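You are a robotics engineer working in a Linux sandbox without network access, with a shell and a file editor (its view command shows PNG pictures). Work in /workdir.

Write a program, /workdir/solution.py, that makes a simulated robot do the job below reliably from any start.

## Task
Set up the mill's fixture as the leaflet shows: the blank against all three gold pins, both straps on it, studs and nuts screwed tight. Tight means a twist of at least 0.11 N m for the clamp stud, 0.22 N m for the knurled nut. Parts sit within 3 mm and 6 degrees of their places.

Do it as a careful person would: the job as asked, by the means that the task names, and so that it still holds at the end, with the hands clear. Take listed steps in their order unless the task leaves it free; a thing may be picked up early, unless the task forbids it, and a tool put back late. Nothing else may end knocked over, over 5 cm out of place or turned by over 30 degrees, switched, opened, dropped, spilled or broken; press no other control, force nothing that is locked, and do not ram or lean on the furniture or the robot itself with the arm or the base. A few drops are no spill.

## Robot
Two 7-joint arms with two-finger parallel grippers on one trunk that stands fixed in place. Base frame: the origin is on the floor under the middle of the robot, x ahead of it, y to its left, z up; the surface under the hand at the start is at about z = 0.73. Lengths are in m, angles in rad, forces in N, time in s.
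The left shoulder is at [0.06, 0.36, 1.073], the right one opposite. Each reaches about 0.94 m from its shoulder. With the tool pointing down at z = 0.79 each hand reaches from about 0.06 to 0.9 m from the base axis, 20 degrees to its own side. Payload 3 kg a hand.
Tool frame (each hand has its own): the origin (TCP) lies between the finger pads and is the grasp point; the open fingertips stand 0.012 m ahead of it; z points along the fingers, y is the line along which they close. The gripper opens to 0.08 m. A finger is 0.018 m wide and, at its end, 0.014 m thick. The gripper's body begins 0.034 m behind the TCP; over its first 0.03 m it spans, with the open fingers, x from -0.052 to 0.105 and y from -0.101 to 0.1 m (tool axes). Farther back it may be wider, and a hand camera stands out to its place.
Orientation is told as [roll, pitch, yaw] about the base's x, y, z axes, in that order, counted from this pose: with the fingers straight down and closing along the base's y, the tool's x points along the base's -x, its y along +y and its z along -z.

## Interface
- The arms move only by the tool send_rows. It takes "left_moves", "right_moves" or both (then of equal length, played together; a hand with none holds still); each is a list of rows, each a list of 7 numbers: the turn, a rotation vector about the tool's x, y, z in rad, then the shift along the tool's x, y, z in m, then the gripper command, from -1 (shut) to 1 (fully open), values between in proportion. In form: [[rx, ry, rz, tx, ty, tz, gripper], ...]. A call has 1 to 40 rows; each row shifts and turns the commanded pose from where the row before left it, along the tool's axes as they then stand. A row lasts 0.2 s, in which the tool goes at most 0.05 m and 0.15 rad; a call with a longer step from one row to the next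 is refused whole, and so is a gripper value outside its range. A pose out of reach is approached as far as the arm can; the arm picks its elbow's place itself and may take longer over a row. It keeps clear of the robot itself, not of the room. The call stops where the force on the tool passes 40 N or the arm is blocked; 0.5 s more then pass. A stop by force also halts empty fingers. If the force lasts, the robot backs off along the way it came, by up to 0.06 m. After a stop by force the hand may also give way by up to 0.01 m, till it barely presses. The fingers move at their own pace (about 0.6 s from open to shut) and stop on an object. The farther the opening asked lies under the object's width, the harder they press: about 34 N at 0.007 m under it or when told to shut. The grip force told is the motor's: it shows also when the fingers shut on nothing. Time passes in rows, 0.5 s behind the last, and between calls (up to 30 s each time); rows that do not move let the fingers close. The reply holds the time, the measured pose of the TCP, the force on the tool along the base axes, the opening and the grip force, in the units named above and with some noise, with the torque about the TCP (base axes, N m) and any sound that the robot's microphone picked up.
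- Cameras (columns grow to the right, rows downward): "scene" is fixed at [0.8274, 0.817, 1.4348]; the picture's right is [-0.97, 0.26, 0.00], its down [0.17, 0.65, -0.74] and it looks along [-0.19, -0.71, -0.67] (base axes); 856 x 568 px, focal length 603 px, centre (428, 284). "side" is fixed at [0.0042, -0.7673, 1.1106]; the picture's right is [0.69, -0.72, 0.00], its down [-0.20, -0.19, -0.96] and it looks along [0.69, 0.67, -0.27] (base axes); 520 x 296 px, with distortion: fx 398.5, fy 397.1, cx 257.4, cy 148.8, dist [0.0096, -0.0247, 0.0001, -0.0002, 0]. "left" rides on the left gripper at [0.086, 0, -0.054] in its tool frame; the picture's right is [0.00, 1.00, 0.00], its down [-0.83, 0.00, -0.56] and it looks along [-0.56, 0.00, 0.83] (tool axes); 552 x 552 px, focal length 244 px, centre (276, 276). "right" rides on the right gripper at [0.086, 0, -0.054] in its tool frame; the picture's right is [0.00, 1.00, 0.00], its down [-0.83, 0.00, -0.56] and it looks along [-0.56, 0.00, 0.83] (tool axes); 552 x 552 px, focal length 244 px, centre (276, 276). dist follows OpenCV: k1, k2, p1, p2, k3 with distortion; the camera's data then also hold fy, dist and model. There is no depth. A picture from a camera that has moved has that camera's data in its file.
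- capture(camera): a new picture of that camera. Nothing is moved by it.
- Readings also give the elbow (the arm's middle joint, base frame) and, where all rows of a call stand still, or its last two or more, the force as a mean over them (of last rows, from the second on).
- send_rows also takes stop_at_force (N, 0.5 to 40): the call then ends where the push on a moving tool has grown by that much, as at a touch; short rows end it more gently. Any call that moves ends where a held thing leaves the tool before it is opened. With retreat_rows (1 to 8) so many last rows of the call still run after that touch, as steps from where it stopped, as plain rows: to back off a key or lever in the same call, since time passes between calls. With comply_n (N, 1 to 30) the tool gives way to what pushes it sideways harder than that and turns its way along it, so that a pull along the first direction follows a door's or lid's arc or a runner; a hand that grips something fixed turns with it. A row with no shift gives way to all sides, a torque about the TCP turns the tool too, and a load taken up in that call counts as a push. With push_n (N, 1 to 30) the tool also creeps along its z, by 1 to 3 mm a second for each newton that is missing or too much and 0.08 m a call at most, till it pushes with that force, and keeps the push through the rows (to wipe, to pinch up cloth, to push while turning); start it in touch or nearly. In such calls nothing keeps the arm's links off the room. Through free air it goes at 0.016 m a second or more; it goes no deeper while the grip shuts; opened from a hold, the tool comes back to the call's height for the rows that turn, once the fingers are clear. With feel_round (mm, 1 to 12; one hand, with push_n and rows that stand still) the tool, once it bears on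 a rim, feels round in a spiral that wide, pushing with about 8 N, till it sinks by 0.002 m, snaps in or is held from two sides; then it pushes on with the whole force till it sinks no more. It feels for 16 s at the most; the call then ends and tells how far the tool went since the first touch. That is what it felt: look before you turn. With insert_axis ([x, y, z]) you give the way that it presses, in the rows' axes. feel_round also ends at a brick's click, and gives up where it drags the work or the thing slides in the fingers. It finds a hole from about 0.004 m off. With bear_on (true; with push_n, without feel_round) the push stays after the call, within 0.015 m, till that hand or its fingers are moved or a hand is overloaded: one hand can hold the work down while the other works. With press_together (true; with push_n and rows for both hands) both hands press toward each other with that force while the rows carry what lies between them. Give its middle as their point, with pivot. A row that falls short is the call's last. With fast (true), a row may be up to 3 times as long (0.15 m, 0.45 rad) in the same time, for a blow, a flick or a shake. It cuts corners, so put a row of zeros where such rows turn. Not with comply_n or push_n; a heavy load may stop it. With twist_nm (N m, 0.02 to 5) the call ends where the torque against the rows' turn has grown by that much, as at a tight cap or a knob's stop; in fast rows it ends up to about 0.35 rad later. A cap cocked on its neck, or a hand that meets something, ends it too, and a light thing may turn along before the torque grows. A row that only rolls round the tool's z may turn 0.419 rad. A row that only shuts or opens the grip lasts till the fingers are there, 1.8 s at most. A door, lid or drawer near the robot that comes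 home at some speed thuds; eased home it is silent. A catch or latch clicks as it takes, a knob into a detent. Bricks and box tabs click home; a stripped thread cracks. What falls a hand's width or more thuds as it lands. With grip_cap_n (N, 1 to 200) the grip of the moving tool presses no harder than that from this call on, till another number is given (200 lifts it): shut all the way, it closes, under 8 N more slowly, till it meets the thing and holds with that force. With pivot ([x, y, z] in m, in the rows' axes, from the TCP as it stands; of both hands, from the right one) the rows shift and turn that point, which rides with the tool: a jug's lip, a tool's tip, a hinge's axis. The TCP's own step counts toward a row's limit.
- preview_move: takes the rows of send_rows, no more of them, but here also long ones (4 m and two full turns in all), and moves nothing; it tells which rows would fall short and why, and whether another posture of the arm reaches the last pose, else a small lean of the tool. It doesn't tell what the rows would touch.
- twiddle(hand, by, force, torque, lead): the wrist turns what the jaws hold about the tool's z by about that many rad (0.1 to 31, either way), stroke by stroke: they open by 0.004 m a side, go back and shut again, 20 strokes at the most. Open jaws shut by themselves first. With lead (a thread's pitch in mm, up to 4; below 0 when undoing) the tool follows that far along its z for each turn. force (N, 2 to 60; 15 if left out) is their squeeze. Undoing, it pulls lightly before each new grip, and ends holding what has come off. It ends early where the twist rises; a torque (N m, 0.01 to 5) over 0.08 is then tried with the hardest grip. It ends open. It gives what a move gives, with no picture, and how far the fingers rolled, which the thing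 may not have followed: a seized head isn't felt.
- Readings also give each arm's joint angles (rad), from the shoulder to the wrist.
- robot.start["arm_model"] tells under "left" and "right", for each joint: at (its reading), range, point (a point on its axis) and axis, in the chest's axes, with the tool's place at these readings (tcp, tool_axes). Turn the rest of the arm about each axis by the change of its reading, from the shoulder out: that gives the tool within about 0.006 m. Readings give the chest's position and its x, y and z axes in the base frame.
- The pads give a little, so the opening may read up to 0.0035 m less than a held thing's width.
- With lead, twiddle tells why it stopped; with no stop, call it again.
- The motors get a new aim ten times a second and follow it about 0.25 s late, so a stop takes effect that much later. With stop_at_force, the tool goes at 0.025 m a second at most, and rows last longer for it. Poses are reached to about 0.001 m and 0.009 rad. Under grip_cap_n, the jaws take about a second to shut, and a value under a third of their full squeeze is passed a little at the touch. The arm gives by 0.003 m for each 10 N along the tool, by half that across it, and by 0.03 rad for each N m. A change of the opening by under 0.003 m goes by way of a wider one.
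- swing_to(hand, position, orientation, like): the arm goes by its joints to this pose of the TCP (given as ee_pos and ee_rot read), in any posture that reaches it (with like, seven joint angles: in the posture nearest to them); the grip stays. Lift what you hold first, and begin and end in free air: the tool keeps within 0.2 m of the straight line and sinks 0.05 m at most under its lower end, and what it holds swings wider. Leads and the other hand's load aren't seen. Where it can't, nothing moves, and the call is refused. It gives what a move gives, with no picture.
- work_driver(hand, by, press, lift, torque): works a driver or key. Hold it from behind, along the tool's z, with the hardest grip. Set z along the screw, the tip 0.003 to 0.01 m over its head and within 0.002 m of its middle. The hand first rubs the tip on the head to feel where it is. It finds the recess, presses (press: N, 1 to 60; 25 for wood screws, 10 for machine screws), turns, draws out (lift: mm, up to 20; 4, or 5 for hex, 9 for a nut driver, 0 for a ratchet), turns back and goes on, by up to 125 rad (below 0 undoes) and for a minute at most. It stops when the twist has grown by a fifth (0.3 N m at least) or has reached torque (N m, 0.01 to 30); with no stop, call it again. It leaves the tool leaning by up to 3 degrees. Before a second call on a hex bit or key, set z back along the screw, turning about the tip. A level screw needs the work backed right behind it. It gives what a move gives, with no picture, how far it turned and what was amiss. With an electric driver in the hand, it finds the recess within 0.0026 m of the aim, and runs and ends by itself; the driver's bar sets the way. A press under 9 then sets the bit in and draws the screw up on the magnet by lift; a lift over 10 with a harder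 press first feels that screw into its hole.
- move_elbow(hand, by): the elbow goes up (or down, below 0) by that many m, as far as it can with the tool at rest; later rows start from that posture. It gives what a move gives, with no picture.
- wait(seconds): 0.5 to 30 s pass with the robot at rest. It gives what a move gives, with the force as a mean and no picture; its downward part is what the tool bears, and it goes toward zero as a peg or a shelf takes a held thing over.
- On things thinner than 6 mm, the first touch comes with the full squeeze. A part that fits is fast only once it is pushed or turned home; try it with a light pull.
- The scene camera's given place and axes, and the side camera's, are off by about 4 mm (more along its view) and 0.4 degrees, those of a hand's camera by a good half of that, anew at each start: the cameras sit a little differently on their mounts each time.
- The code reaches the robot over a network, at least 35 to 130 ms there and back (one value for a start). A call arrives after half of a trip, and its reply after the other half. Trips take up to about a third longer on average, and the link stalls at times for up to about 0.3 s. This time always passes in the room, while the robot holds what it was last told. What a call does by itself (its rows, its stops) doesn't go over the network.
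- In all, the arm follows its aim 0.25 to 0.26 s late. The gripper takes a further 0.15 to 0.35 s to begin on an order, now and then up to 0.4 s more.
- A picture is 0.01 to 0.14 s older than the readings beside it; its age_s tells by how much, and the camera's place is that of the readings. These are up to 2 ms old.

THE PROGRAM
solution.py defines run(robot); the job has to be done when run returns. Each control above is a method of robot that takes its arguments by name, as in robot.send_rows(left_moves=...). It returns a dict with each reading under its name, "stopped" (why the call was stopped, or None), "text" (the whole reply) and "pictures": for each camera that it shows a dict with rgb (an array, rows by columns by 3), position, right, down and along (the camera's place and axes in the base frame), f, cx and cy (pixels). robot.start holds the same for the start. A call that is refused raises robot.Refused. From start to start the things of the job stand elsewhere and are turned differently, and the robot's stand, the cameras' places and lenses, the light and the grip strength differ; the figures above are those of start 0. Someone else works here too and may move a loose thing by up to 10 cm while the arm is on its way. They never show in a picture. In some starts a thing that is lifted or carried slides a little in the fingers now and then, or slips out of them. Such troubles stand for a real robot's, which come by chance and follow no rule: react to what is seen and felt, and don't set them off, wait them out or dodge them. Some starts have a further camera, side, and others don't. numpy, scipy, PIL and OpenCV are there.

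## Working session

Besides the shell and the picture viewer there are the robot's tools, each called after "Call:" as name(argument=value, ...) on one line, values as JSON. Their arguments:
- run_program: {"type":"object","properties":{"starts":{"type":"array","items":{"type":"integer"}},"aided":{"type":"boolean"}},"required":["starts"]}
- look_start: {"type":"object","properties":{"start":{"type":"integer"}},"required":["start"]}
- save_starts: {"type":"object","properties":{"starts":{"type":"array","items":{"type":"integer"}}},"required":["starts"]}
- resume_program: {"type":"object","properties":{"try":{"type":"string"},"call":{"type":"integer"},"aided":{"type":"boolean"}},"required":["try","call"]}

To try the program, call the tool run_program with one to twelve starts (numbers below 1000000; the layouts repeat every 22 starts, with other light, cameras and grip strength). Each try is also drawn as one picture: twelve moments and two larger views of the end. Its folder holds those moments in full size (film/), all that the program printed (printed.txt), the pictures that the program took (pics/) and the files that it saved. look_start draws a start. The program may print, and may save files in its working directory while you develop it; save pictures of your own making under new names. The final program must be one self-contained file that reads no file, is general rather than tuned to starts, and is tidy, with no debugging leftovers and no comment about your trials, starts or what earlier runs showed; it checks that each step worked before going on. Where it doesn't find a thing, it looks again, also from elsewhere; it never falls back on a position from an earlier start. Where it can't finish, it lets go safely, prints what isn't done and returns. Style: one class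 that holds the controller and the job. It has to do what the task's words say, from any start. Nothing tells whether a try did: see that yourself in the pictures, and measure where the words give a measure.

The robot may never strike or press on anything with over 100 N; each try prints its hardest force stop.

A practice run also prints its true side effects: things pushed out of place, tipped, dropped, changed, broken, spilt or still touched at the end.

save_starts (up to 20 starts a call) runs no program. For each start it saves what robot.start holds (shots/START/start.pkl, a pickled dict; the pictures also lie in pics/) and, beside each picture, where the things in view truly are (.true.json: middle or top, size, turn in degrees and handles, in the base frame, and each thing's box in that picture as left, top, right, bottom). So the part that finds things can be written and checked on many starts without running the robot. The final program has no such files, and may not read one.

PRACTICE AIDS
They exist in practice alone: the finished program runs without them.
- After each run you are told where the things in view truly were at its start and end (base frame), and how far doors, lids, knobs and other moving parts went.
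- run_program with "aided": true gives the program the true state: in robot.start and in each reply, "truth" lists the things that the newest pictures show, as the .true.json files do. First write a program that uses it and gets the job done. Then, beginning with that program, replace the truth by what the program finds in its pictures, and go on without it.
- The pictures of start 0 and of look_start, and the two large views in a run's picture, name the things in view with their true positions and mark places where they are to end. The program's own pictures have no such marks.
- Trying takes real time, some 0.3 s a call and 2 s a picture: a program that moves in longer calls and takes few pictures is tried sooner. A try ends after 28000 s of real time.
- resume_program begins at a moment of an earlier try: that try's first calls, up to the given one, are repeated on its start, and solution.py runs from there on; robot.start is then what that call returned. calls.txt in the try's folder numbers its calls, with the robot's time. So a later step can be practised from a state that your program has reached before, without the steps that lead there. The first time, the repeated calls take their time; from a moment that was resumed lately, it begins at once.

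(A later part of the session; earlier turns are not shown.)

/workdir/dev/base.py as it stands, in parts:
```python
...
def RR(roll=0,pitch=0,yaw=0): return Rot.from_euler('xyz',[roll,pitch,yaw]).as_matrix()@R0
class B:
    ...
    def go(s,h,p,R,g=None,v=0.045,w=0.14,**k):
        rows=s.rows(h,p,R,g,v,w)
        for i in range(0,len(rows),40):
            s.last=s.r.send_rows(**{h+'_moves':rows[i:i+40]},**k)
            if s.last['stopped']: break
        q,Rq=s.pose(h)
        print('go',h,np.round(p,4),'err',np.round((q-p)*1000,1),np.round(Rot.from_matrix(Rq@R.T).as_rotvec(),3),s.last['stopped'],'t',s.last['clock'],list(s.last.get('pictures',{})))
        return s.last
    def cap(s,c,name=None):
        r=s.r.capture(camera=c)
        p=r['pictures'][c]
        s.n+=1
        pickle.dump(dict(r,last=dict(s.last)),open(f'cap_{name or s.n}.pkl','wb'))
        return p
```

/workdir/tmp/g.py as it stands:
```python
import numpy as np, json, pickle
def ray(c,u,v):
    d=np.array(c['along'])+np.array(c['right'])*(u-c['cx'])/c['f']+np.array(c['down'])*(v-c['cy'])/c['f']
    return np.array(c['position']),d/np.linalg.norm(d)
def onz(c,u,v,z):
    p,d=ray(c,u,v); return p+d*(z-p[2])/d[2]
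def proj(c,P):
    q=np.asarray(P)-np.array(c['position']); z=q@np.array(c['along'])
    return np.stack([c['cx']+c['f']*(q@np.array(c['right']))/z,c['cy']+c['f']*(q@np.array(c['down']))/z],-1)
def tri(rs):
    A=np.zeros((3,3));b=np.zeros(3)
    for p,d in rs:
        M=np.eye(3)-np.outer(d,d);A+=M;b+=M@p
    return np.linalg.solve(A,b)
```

View /workdir/tmp/a.png

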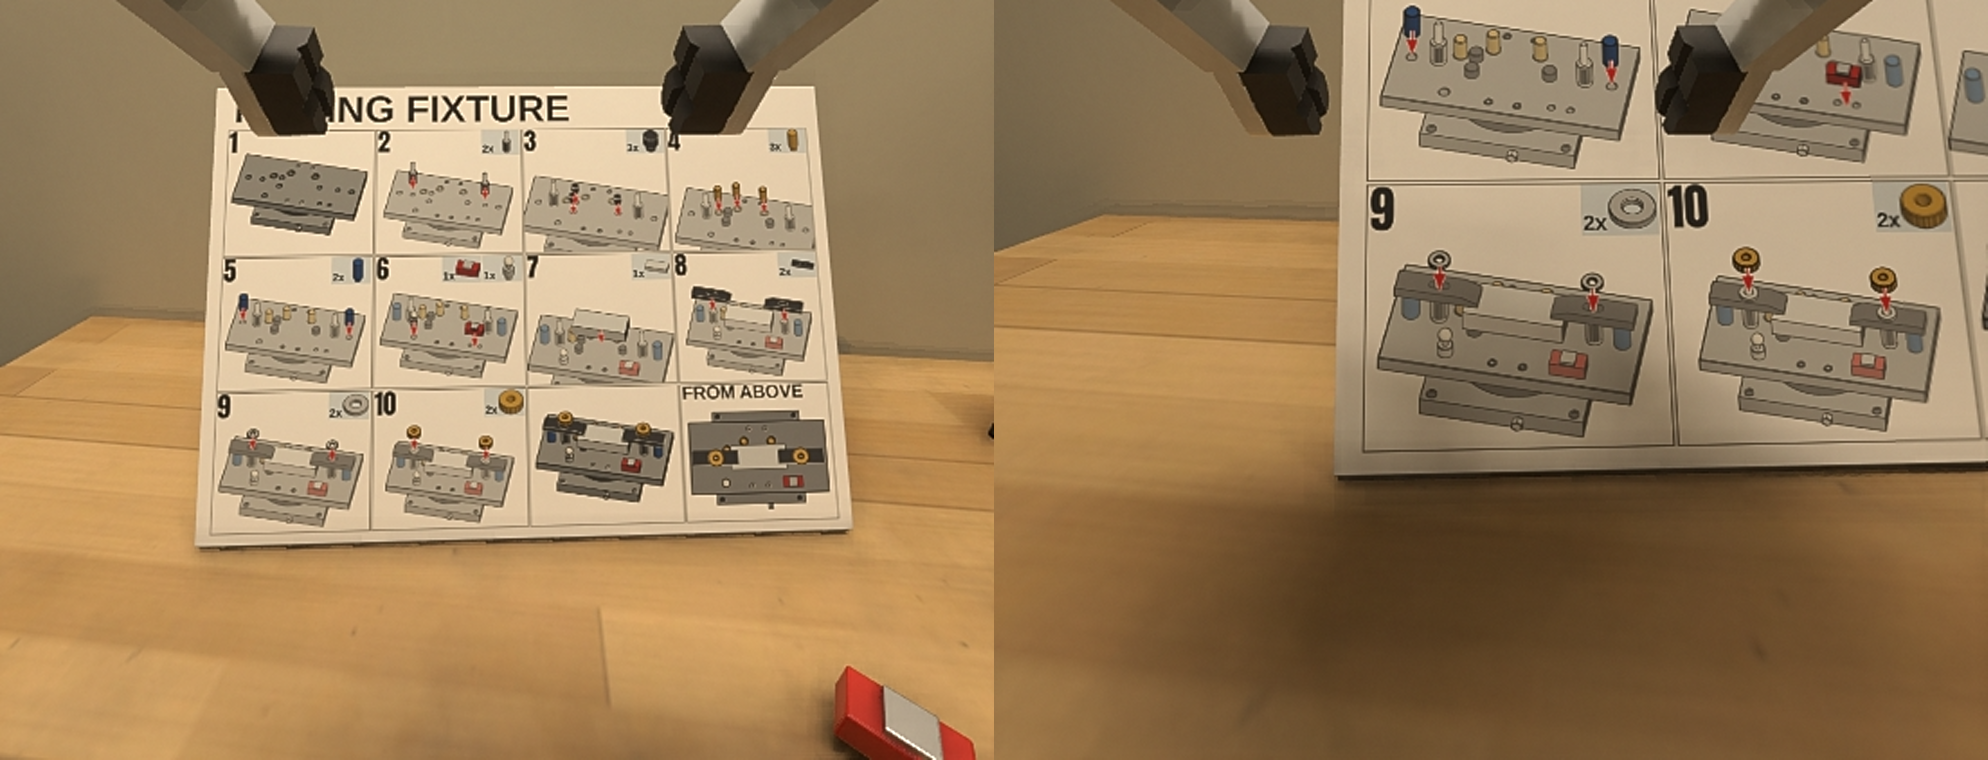

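View /workdir/tmp/b.png

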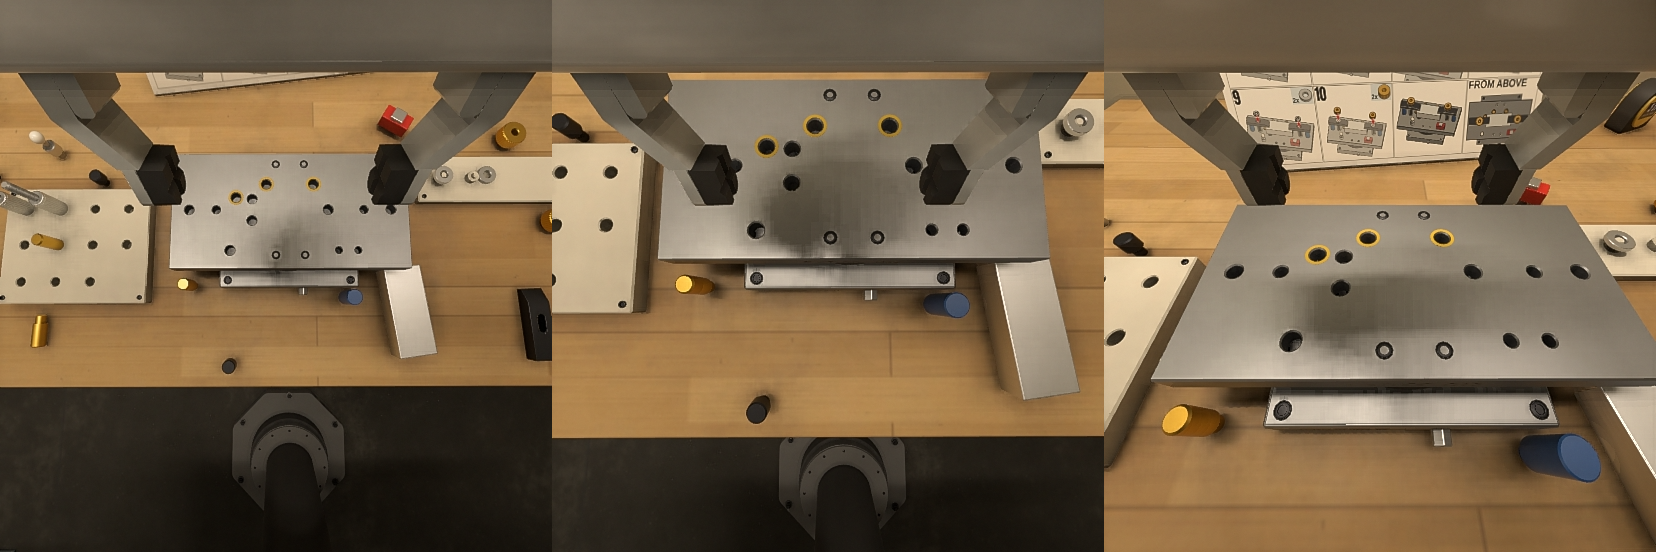

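```bash
cd /workdir; cp shots/9/pics/000_scene.png tmp/a.png; python3 -c "
import cv2,numpy as np
a=cv2.imread('shots/9/pics/000_left.png');b=cv2.imread('shots/9/pics/000_right.png')
cv2.imwrite('tmp/b.png',np.hstack([b,a]))"; cd tmp;  python3 -c "
from g import *
q=pickle.load(open('../shots/9/start.pkl','rb'))['pictures']
print(onz(q['scene'],1466-856,303,.73),onz(q['scene'],1372-856,207,.73),onz(q['scene'],1445-856,83,.985),onz(q['scene'],1576-856,176,.985))
"
```

```text
[ 0.87476243 -0.16870631  0.73      ] [0.83041905 0.19906895 0.73      ] [1.02559738 0.28806252 0.985     ] [ 1.04058744 -0.14993939  0.985     ]
```

```bash
cd /workdir; cat > dev/e1.py <<'E'
def run(robot):
    b=B(robot)
    BL=np.array([.83,.22,.73]); ex=np.array([.045,-.417,0]); ex/=np.linalg.norm(ex)
    ey=np.array([.147,.016,.254]); ey/=np.linalg.norm(ey); n=np.cross(ex,ey); print(n)
    b.go('right',[.5,-.45,1.05],RR())
    R=RR(0,-0.7,0.1)
    def view(h,P,d,R,nm):
        al=R@np.array([-.56,0,.83]); dn=R@np.array([-.83,0,-.56])
        a=al-0.2*dn; a/=np.linalg.norm(a)
        c=P-a*d
        p=c-R@np.array([.086,0,-.054])
        b.go(h,p,R)
        b.cap(h,nm)
    for j,v in enumerate([.22,.14,.07]):
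        view('left',BL+ex*.11+ey*v,.15,R,f'l{j}')
    b.go('left',[.7,.15,1.0],R)
    b.go('left',[.5,.45,1.05],RR())
    b.go('right',[.7,-.1,1.0],R)
    for j,v in enumerate([.22,.14,.07]):
        view('right',BL+ex*.31+ey*v,.15,R,f'r{j}')
E
cat dev/base.py dev/e1.py > solution.py
```

```text
(no output)
```

Call:
run_program(starts=[9])

```text
start 9: the program ran to its end; ended at 22 s after 16 calls; force stops 0; side effects: none; picture: runs/006_start9/film.png
truly, at the start (base frame, m): rest button middle [0.463, 0.316, 0.743], turned 40.0 degrees; locating pin middle [0.617, 0.469, 0.752], turned 140.0 degrees; rest button middle [0.447, 0.148, 0.743], turned 80.0 degrees; locating pin middle [0.58, 0.304, 0.76], turned -90.0 degrees; rest button middle [0.488, 0.368, 0.743], turned 109.0 degrees; locating pin middle [0.58, 0.256, 0.76], turned -90.0 degrees; datum ball middle [0.72, 0.042, 0.755], turned -162.0 degrees; setting block middle [0.743, -0.258, 0.746], turned 130.0 degrees; flat blank middle [0.53, -0.212, 0.744], turned 2.0 degrees; heel post middle [0.446, 0.401, 0.757], turned -16.0 degrees; toe strap middle [0.59, -0.313, 0.737], turned -23.0 degrees; thick washer middle [0.68, -0.243, 0.752], turned -90.0 degrees; heel post middle [0.844, 0.332, 0.757], turned 8.0 degrees; toe strap middle [0.501, -0.465, 0.737], turned -129.0 degrees; thick washer middle [0.68, -0.289, 0.752], turned -90.0 degrees; clamp stud middle [0.632, 0.352, 0.782], turned -90.0 degrees
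truly, at the end (base frame, m): rest button middle [0.463, 0.316, 0.743], turned 40.0 degrees; locating pin middle [0.617, 0.469, 0.752], turned 140.0 degrees; rest button middle [0.447, 0.148, 0.743], turned 80.0 degrees; locating pin middle [0.58, 0.304, 0.76], turned -90.0 degrees; rest button middle [0.488, 0.368, 0.743], turned 109.0 degrees; locating pin middle [0.58, 0.256, 0.76], turned -90.0 degrees; datum ball middle [0.72, 0.042, 0.755], turned -162.0 degrees; setting block middle [0.743, -0.258, 0.746], turned 130.0 degrees; flat blank middle [0.53, -0.212, 0.744], turned 2.0 degrees; heel post middle [0.446, 0.401, 0.757], turned -16.0 degrees; toe strap middle [0.59, -0.313, 0.737], turned -23.0 degrees; thick washer middle [0.68, -0.243, 0.752], turned -90.0 degrees; heel post middle [0.844, 0.332, 0.757], turned 8.0 degrees; toe strap middle [0.501, -0.465, 0.737], turned -129.0 degrees; thick washer middle [0.68, -0.289, 0.752], turned -90.0 degrees; clamp stud middle [0.632, 0.352, 0.782], turned -90.0 degrees
[-0.85923203 -0.09272288  0.50311289]
go right [ 0.5  -0.45  1.05] err [ 1.1  0.2 -0.8] [0. 0. 0.] None t 2.8 []
go left [0.9191 0.1193 1.0028] err [ 0.9 -1.4  0.2] [0.001 0.002 0.001] None t 5.9 []
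go left [0.8791 0.115  0.9336] err [ 1.4  1.3 -1. ] [0. 0. 0.] None t 7.7 []
go left [0.8441 0.1112 0.8732] err [-1.1  1.6  0.9] [-0.001 -0.003 -0.   ] None t 8.7 []
go left [0.7  0.15 1.  ] err [-1.4 -0.9 -0.3] [-0.001 -0.002 -0.002] None t 10.4 []
go left [0.5  0.45 1.05] err [-1.7 -1.6  2.7] [-0.002 -0.004 -0.   ] None t 12.9 []
go right [ 0.7 -0.1  1. ] err [-1.5 -1.6 -0.5] [-0.     0.002 -0.002] None t 16.0 []
go right [ 0.9406 -0.0795  1.0028] err [-8.1  1.6  1.3] [ 0.    -0.002 -0.001] None t 19.0 []
go right [ 0.9006 -0.0839  0.9336] err [1.2 0.1 0.3] [ 0.002 -0.007  0.001] None t 20.3 []
go right [ 0.8656 -0.0877  0.8732] err [-1.2  0.6 -0.5] [-0.003  0.007  0.   ] None t 21.4 []
```

```bash
cd /workdir; python3 -c "
import pickle,cv2,numpy as np
def L(n): return list(pickle.load(open(f'runs/006_start9/cap_{n}.pkl','rb'))['pictures'].values())[0]['rgb'][::-1,::-1,::-1]
def F(n): return cv2.resize(L(n)[150:500,:],None,fx=1.8,fy=1.8,interpolation=cv2.INTER_CUBIC)
cv2.imwrite('tmp/a.png',np.vstack([np.hstack([F('l%d'%j),F('r%d'%j)]) for j in range(3)]))
"
```

```text
(no output)
```

View /workdir/tmp/a.png

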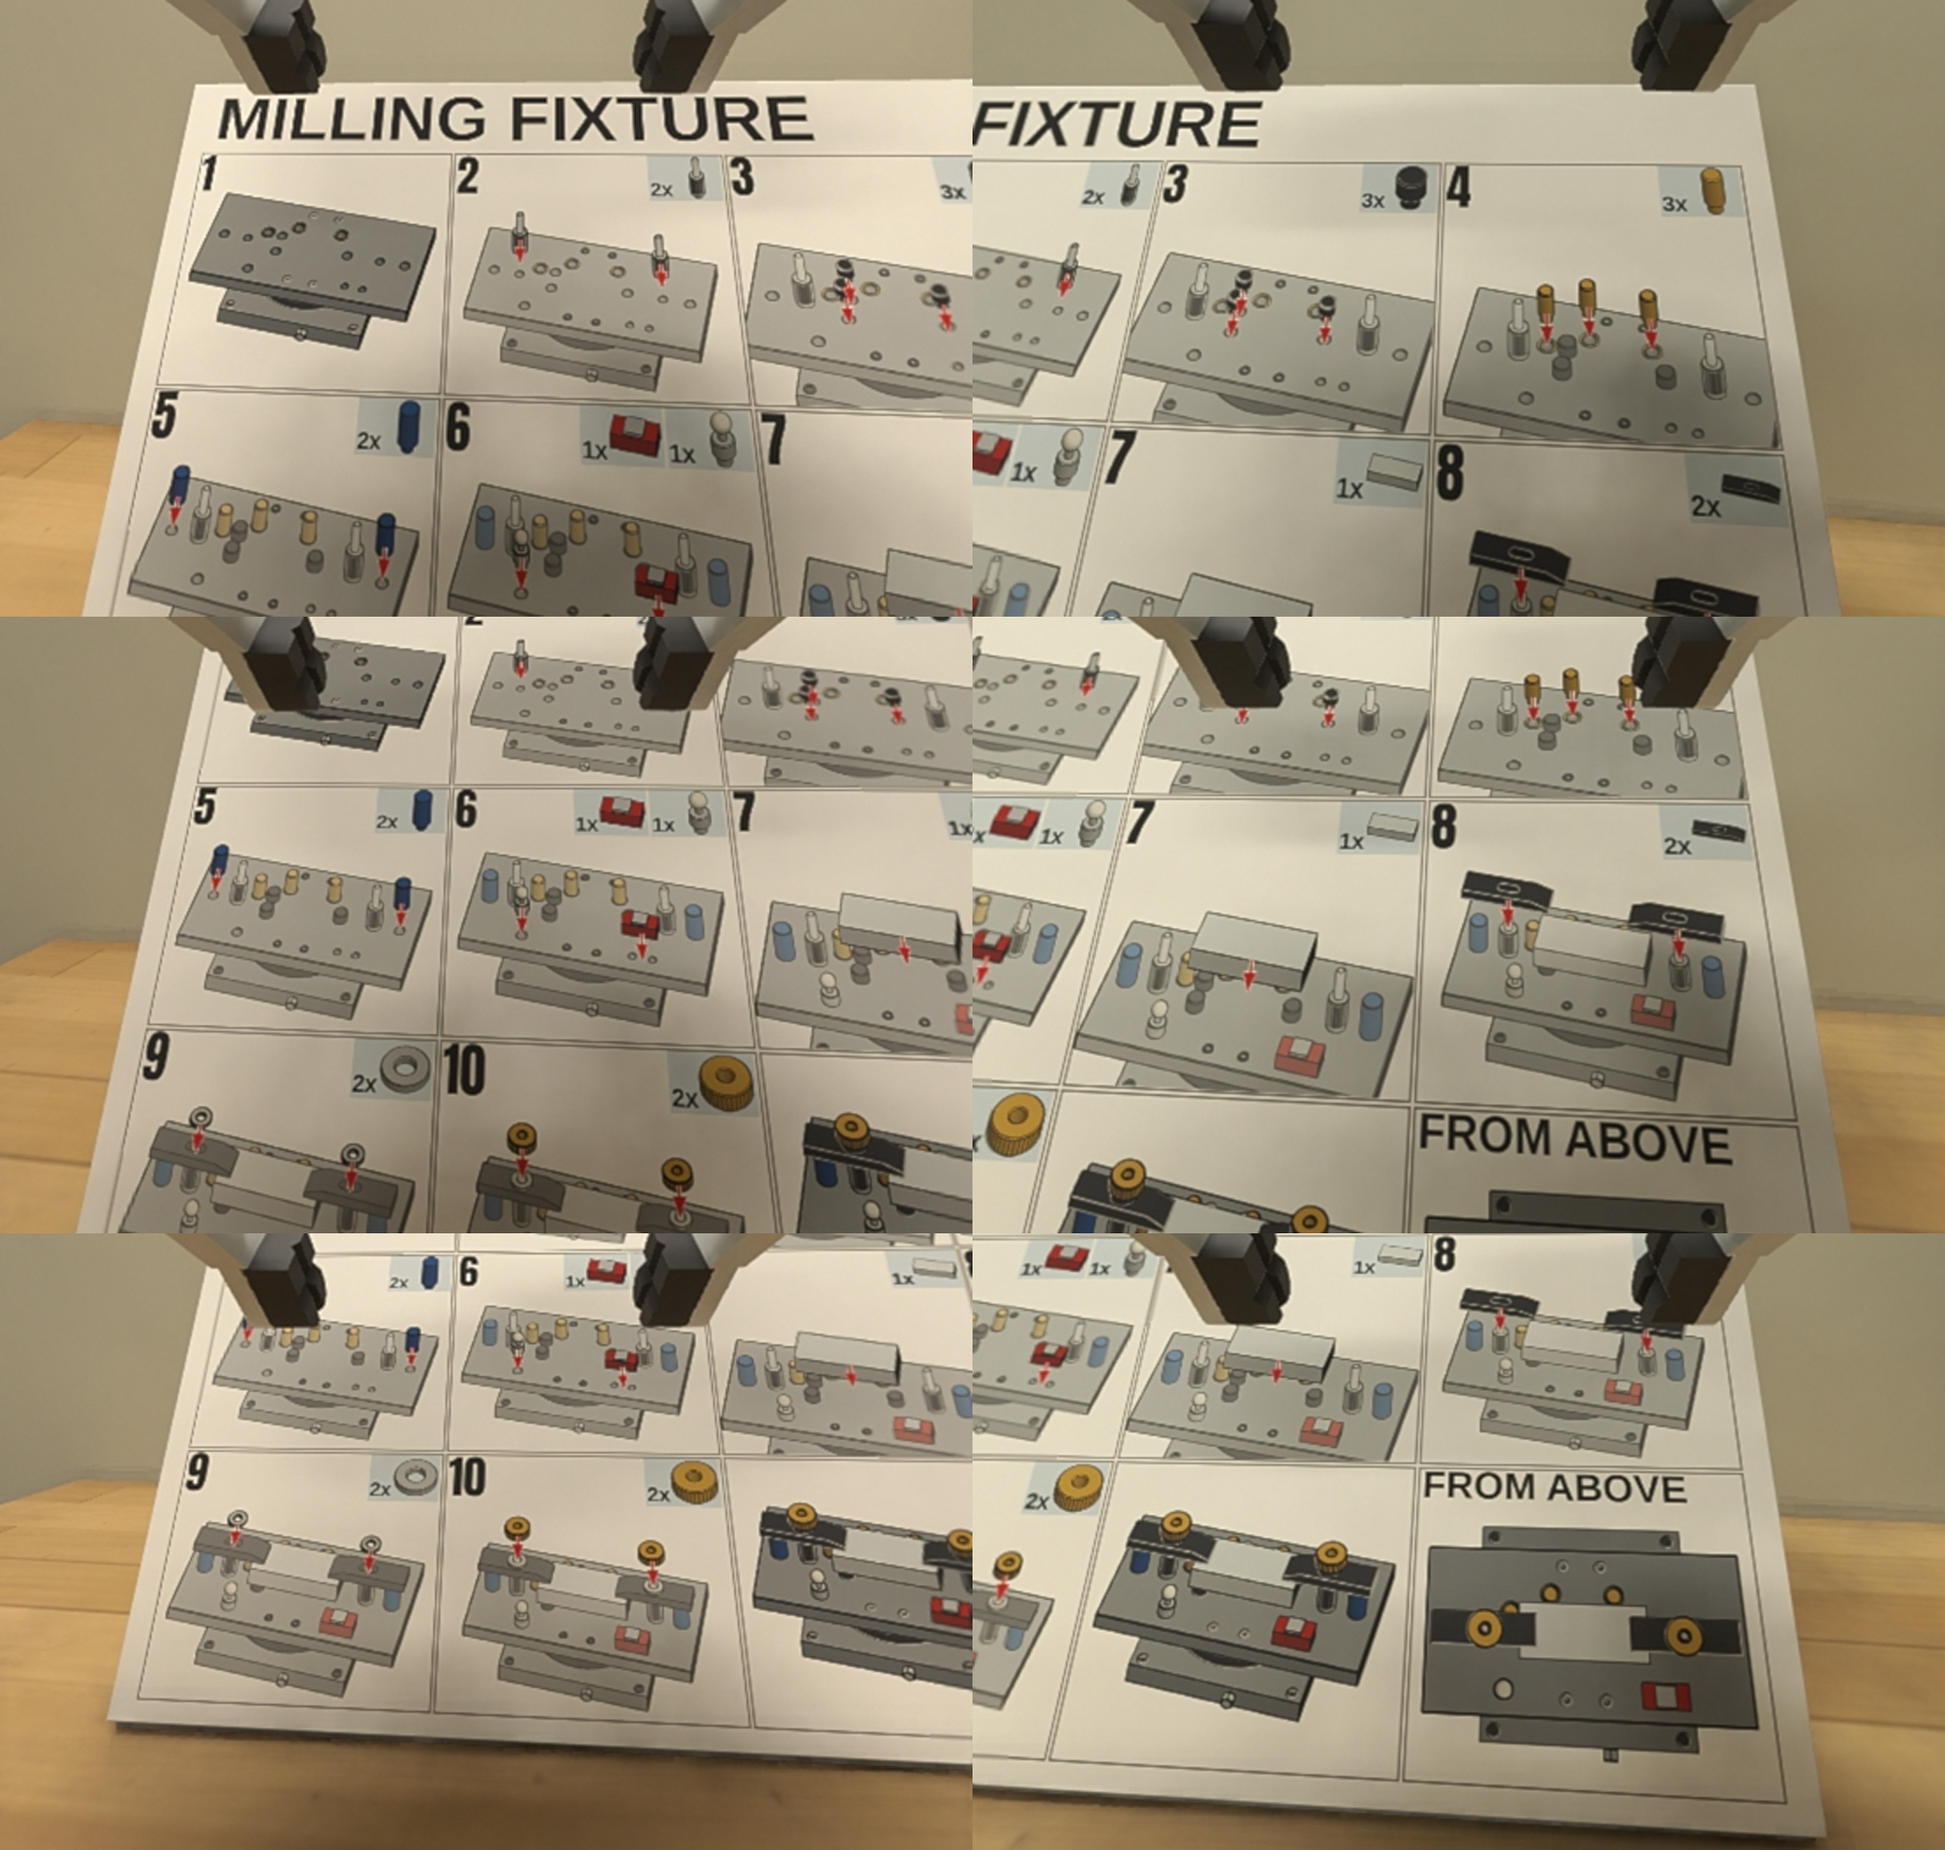

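```bash
cd /workdir; cat >> dev/base.py <<'E'
    def view(s,h,P,d,R,nm=None,off=0.0):
        al=R@np.array([-.563,0,.826]); dn=R@np.array([-.826,0,-.563])
        a=al-off*dn; a/=np.linalg.norm(a)
        p=np.array(P)-a*d-R@np.array([.086,0,-.054])
        s.go(h,p,R); s.still(h,2)
        return s.cap(h,nm)
    def still(s,h,n=1,g=None,**k):
        if g is not None: s.g[h]=g
        s.last=s.r.send_rows(**{h+'_moves':[[0,0,0,0,0,0,s.g[h]]]*n},**k); return s.last
LOG=open('log.txt','w',buffering=1)
import builtins
def print(*a): builtins.print(*a,file=LOG)
E
cat > dev/e1.py <<'E'
def run(robot):
    b=B(robot); t0=time.time()
    C=np.array([.61,-.015,.785])
    b.go('right',[.5,-.45,1.05],RR())
    for h,sg in (('left',1),('right',-1)):
        for i,(r,p,y,d) in enumerate([(0,.4,0,.24),(0,.0,0,.22),(0,0,.9,.22),(0,.4,1.4,.22),(0,0,-.9,.22),(0,.4,-1.4,.22),(.4,.3,0,.22),(-.4,.3,0,.22),(0,.5,0,.17)]):
            b.view(h,C,d,RR(r,p,y*sg),f'{h}{i}',off=.15)
        print(time.time()-t0)
        if h=='left':
            for nm,P in dict(stud=[.632,.33,.78],pin=[.617,.469,.752],post=[.446,.401,.757],btn=[.447,.148,.743],ball=[.72,.042,.76]).items():
                b.go(h,[P[0],P[1],.93],RR(0,0,0))
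                b.view(h,P,.17 if nm in('stud','ball') else .13,RR(0,-.15 if nm!='ball' else 0,0 if nm!='ball' else -1.8),nm+'a',off=-0.2)
                b.go(h,[P[0],P[1],.93],RR(0,0,0))
            b.go(h,[.5,.45,1.05],RR())
        else:
            for nm,P in dict(blk=[.743,-.258,.746],wash=[.68,-.266,.752],strap=[.59,-.313,.737],nut=[.68,-.39,.745]).items():
                b.view(h,P,.14,RR(0,-.1,0),nm+'a',off=-0.2)
                b.view(h,P,.14,RR(0,-.1,1.2),nm+'b',off=-0.2)
                b.view(h,P,.14,RR(0,.5,0),nm+'c',off=0.1)
    b.go('right',[.55,-.15,1.0],RR())
    b.go('left',[.55,.12,1.0],RR(0,-1.0,-np.pi/2)); b.still('left',2); b.cap('left','g1')
    b.go('right',[.55,-.15,1.0],RR(0,0,np.pi/2)); b.still('left',2); b.cap('left','g2')
    b.go('right',[.55,-.15,1.0],RR(0,0,np.pi/2),g=-.5); b.still('left',2); b.cap('left','g3'); b.cap('right','g4')
    print(time.time()-t0)
E
cat dev/base.py dev/e1.py > solution.py
```

```text
(no output)
```

Call:
run_program(starts=[9])

```text
start 9: the program ran to its end; ended at 149 s after 128 calls; force stops 0; side effects: none; picture: runs/007_start9/film.png
truly, at the start (base frame, m): rest button middle [0.463, 0.316, 0.743], turned 40.0 degrees; locating pin middle [0.617, 0.469, 0.752], turned 140.0 degrees; rest button middle [0.447, 0.148, 0.743], turned 80.0 degrees; locating pin middle [0.58, 0.304, 0.76], turned -90.0 degrees; rest button middle [0.488, 0.368, 0.743], turned 109.0 degrees; locating pin middle [0.58, 0.256, 0.76], turned -90.0 degrees; datum ball middle [0.72, 0.042, 0.755], turned -162.0 degrees; setting block middle [0.743, -0.258, 0.746], turned 130.0 degrees; flat blank middle [0.53, -0.212, 0.744], turned 2.0 degrees; heel post middle [0.446, 0.401, 0.757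], turned -16.0 degrees; toe strap middle [0.59, -0.313, 0.737], turned -23.0 degrees; thick washer middle [0.68, -0.243, 0.752], turned -90.0 degrees; heel post middle [0.844, 0.332, 0.757], turned 8.0 degrees; toe strap middle [0.501, -0.465, 0.737], turned -129.0 degrees; thick washer middle [0.68, -0.289, 0.752], turned -90.0 degrees; clamp stud middle [0.632, 0.352, 0.782], turned -90.0 degrees
truly, at the end (base frame, m): rest button middle [0.463, 0.316, 0.743], turned 40.0 degrees; locating pin middle [0.617, 0.469, 0.752], turned 140.0 degrees; rest button middle [0.447, 0.148, 0.743], turned 80.0 degrees; locating pin middle [0.58, 0.304, 0.76], turned -90.0 degrees; rest button middle [0.488, 0.368, 0.743], turned 109.0 degrees; locating pin middle [0.58, 0.256, 0.76], turned -90.0 degrees; datum ball middle [0.72, 0.042, 0.755], turned -162.0 degrees; setting block middle [0.743, -0.258, 0.746], turned 130.0 degrees; flat blank middle [0.53, -0.212, 0.744], turned 2.0 degrees; heel post middle [0.446, 0.401, 0.757], turned -16.0 degrees; toe strap middle [0.59, -0.313, 0.737], turned -23.0 degrees; thick washer middle [0.68, -0.243, 0.752], turned -90.0 degrees; heel post middle [0.844, 0.332, 0.757], turned 8.0 degrees; toe strap middle [0.501, -0.465, 0.737], turned -129.0 degrees; thick washer middle [0.68, -0.289, 0.752], turned -90.0 degrees; clamp stud middle [0.632, 0.352, 0.782], turned -90.0 degrees
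```

```bash
cd /workdir; cut -c1-110 runs/007*/log.txt | awk 'NR<22 || !/None/' ; tail -5 runs/007*/log.txt
```

```text
go right [ 0.5  -0.45  1.05] err [ 0.1 -1.1 -1.1] [0.003 0.    0.002] None t 2.0 []
go left [ 0.6563 -0.015   0.9415] err [ 0.2 -1.8 -0.2] [-0.002 -0.001  0.001] None t 4.3 []
go left [ 0.6004 -0.015   0.9292] err [-0.1  1.   0.6] [ 0.002  0.002 -0.005] None t 6.7 []
go left [ 0.6041 -0.0225  0.9292] err [-0.4 -0.7 -0.1] [-0.002 -0.003  0.008] None t 9.7 []
go left [0.618  0.0316 0.9215] err [ 0.1  2.1 -0.5] [0.002 0.001 0.002] None t 12.5 []
go left [ 0.6041 -0.0075  0.9292] err [ 0.8 -1.6  0.4] [-0.001  0.002  0.003] None t 17.5 []
go left [ 0.618  -0.0616  0.9215] err [ 0.5  2.3 -0. ] [-0.002 -0.     0.002] None t 20.1 []
go left [ 0.6401 -0.0711  0.9147] err [-9.9  3.5  3.1] [-0.097  0.13  -0.503] None t 23.3 []
go left [0.6401 0.0411 0.9147] err [-0.3 -0.2 -0.7] [-0.005 -0.     0.004] None t 26.6 []
go left [ 0.6682 -0.015   0.8662] err [0.1 1.1 2.7] [-0.008 -0.01   0.006] None t 29.2 []
51.116668462753296
go left [0.632 0.33  0.93 ] err [ 0.3  1.1 -0.8] [-0.007  0.002 -0.007] None t 32.7 []
go left [0.5873 0.33   0.8389] err [ 0.1 -0.3 -1.2] [0.007 0.002 0.003] None t 33.9 []
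go left [0.632 0.33  0.93 ] err [-0.7  2.8  3.2] [-0.     0.004  0.002] None t 36.1 []
go left [0.617 0.469 0.93 ] err [-0.2 -1.5 -2.2] [-0.007 -0.007 -0.004] None t 37.7 []
go left [0.6047 0.469  0.7875] err [-0.5  0.4 -0.9] [0.005 0.004 0.008] None t 39.1 []
go left [0.617 0.469 0.93 ] err [ 1.9 -1.7  0.6] [ 0.005 -0.002 -0.003] None t 41.5 []
go left [0.446 0.401 0.93 ] err [-1.5  0.2  0.6] [-0.002 -0.007 -0.003] None t 43.1 []
go left [0.4337 0.401  0.7925] err [-2.6  1.6  1.7] [-0.002  0.005 -0.   ] None t 44.5 []
go left [0.446 0.401 0.93 ] err [ 0.7 -0.3 -0.7] [-0.002 -0.002 -0.002] None t 47.0 []
go left [0.447 0.148 0.93 ] err [ 0.3  2.6 -2.4] [ 0.     0.002 -0.002] None t 49.5 []
155.60742449760437
244.54832983016968
go right [ 0.55 -0.15  1.  ] err [ 0.3  1.5 -0.4] [ 0.002  0.002 -0.006] None t 138.2 []
go left [0.55 0.12 1.  ] err [0.1 0.7 1. ] [ 0.005 -0.003  0.001] None t 141.4 []
go right [ 0.55 -0.15  1.  ] err [ 1.2 -1.7  2.3] [-0.002  0.005  0.005] None t 145.4 []
go right [ 0.55 -0.15  1.  ] err [ 0.   1.3 -0.5] [ 0.    -0.002  0.   ] None t 147.7 []
244.54832983016968
```

```bash
cd /workdir; cat >> tmp/g.py <<'E'
import cv2,glob
def L(run,n):
    d=glob.glob(f'/workdir/runs/{run}*')[0]
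    r=pickle.load(open(f'{d}/cap_{n}.pkl','rb')); c=list(r['pictures'].values())[0]; c['last']=r['last']; return c
def crop(c,P,r=70,k=3,flip=True):
    u,v=proj(c,P) if len(P)==3 else P
    im=cv2.getRectSubPix(np.ascontiguousarray(c['rgb']),(2*r,2*r),(float(u),float(v)))[:,:,::-1]
    if flip: im=im[::-1,::-1]
    return cv2.resize(im,None,fx=k,fy=k,interpolation=cv2.INTER_CUBIC)
def grid(ims,n,fn='/workdir/tmp/a.png'):
    ims=list(ims)
    while len(ims)%n: ims.append(np.zeros_like(ims[0]))
    cv2.imwrite(fn,np.vstack([np.hstack(ims[i:i+n]) for i in range(0,len(ims),n)]))
E
cd tmp; python3 -c "
from g import *
ims=[]
for nm,P in dict(stud=[.632,.33,.78],pin=[.617,.469,.752],post=[.446,.401,.757],btn=[.447,.148,.743],ball=[.72,.042,.76]).items():
    ims.append(crop(L('007',nm+'a'),P,80,2.5))
for nm,P in dict(blk=[.743,-.258,.746],wash=[.68,-.266,.752],strap=[.59,-.313,.737],nut=[.68,-.39,.745]).items():
    for s in 'ac' if nm!='strap' else 'b': ims.append(crop(L('007',nm+s),P,80 if nm!='strap' else 100,2.5 if nm!='strap' else 2))
grid(ims,4)
grid([cv2.resize(L('007',n)['rgb'][::-1,::-1,::-1][130:500,90:460],None,fx=1.7,fy=1.7,interpolation=cv2.INTER_CUBIC) for n in ['g1','g2','g4']],3,'b.png')
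"
```

```text
(no output)
```

View /workdir/tmp/a.png

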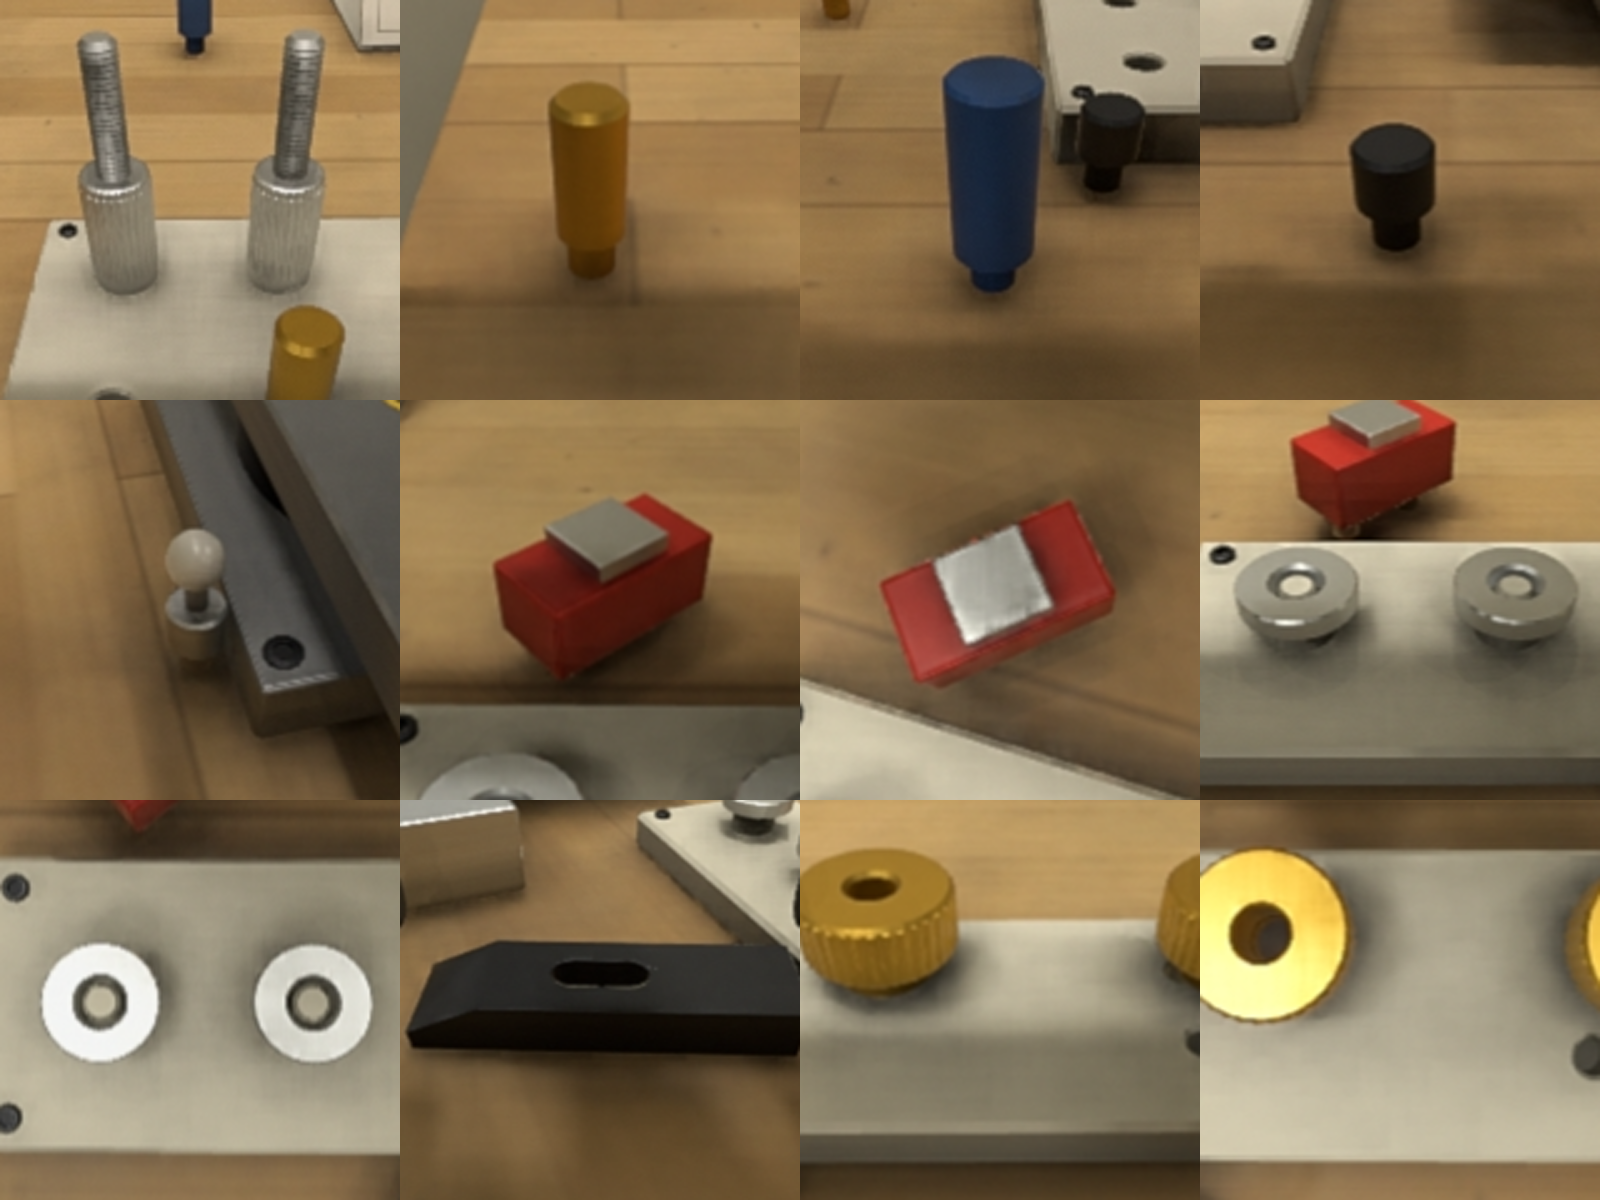

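View /workdir/tmp/b.png

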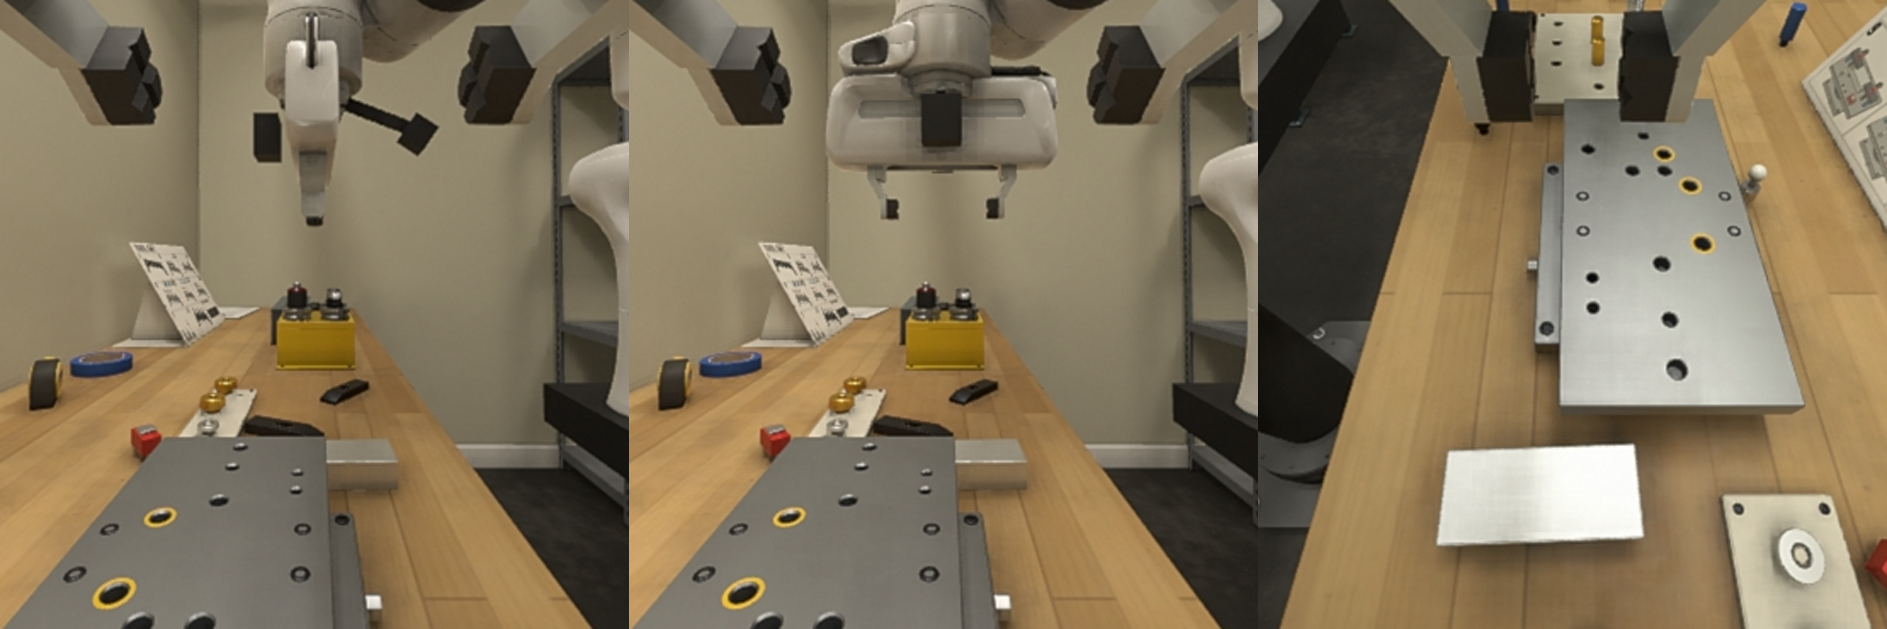

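```bash
cd /workdir/tmp; python3 -c "
from g import *
a=crop(L('007','g1'),(160,383),40,8); b=crop(L('007','g4'),(276,383),64,5)
c=L('007','g1'); P=np.array(c['last']['right_ee_pos']); print(P)
def mark(c,P,r,k,pts):
    im=crop(c,P,r,k,False); u0=proj(c,P)
    for Q in pts:
        q=(proj(c,Q)-u0+r)*k; cv2.circle(im,(int(q[0]),int(q[1])),2,(0,0,255),-1)
    return im[::-1,::-1]
pts=[P+np.array([x,0,z]) for x in np.arange(-.12,.09,.02) for z in np.arange(-.02,.13,.02)]
d=mark(c,P+[0,0,.04],80,4,pts)
c=L('007','g3'); P=np.array(c['last']['right_ee_pos']); print(c['last']['right_width'])
pts=[P+np.array([x,0,z]) for x in np.arange(-.12,.13,.02) for z in np.arange(-.02,.13,.02)]
e=mark(c,P+[0,0,.04],80,4,pts)
grid([a,b,d,e],2)
"
```

```text
[ 0.5505 -0.1492  0.9993]
0.0202
```

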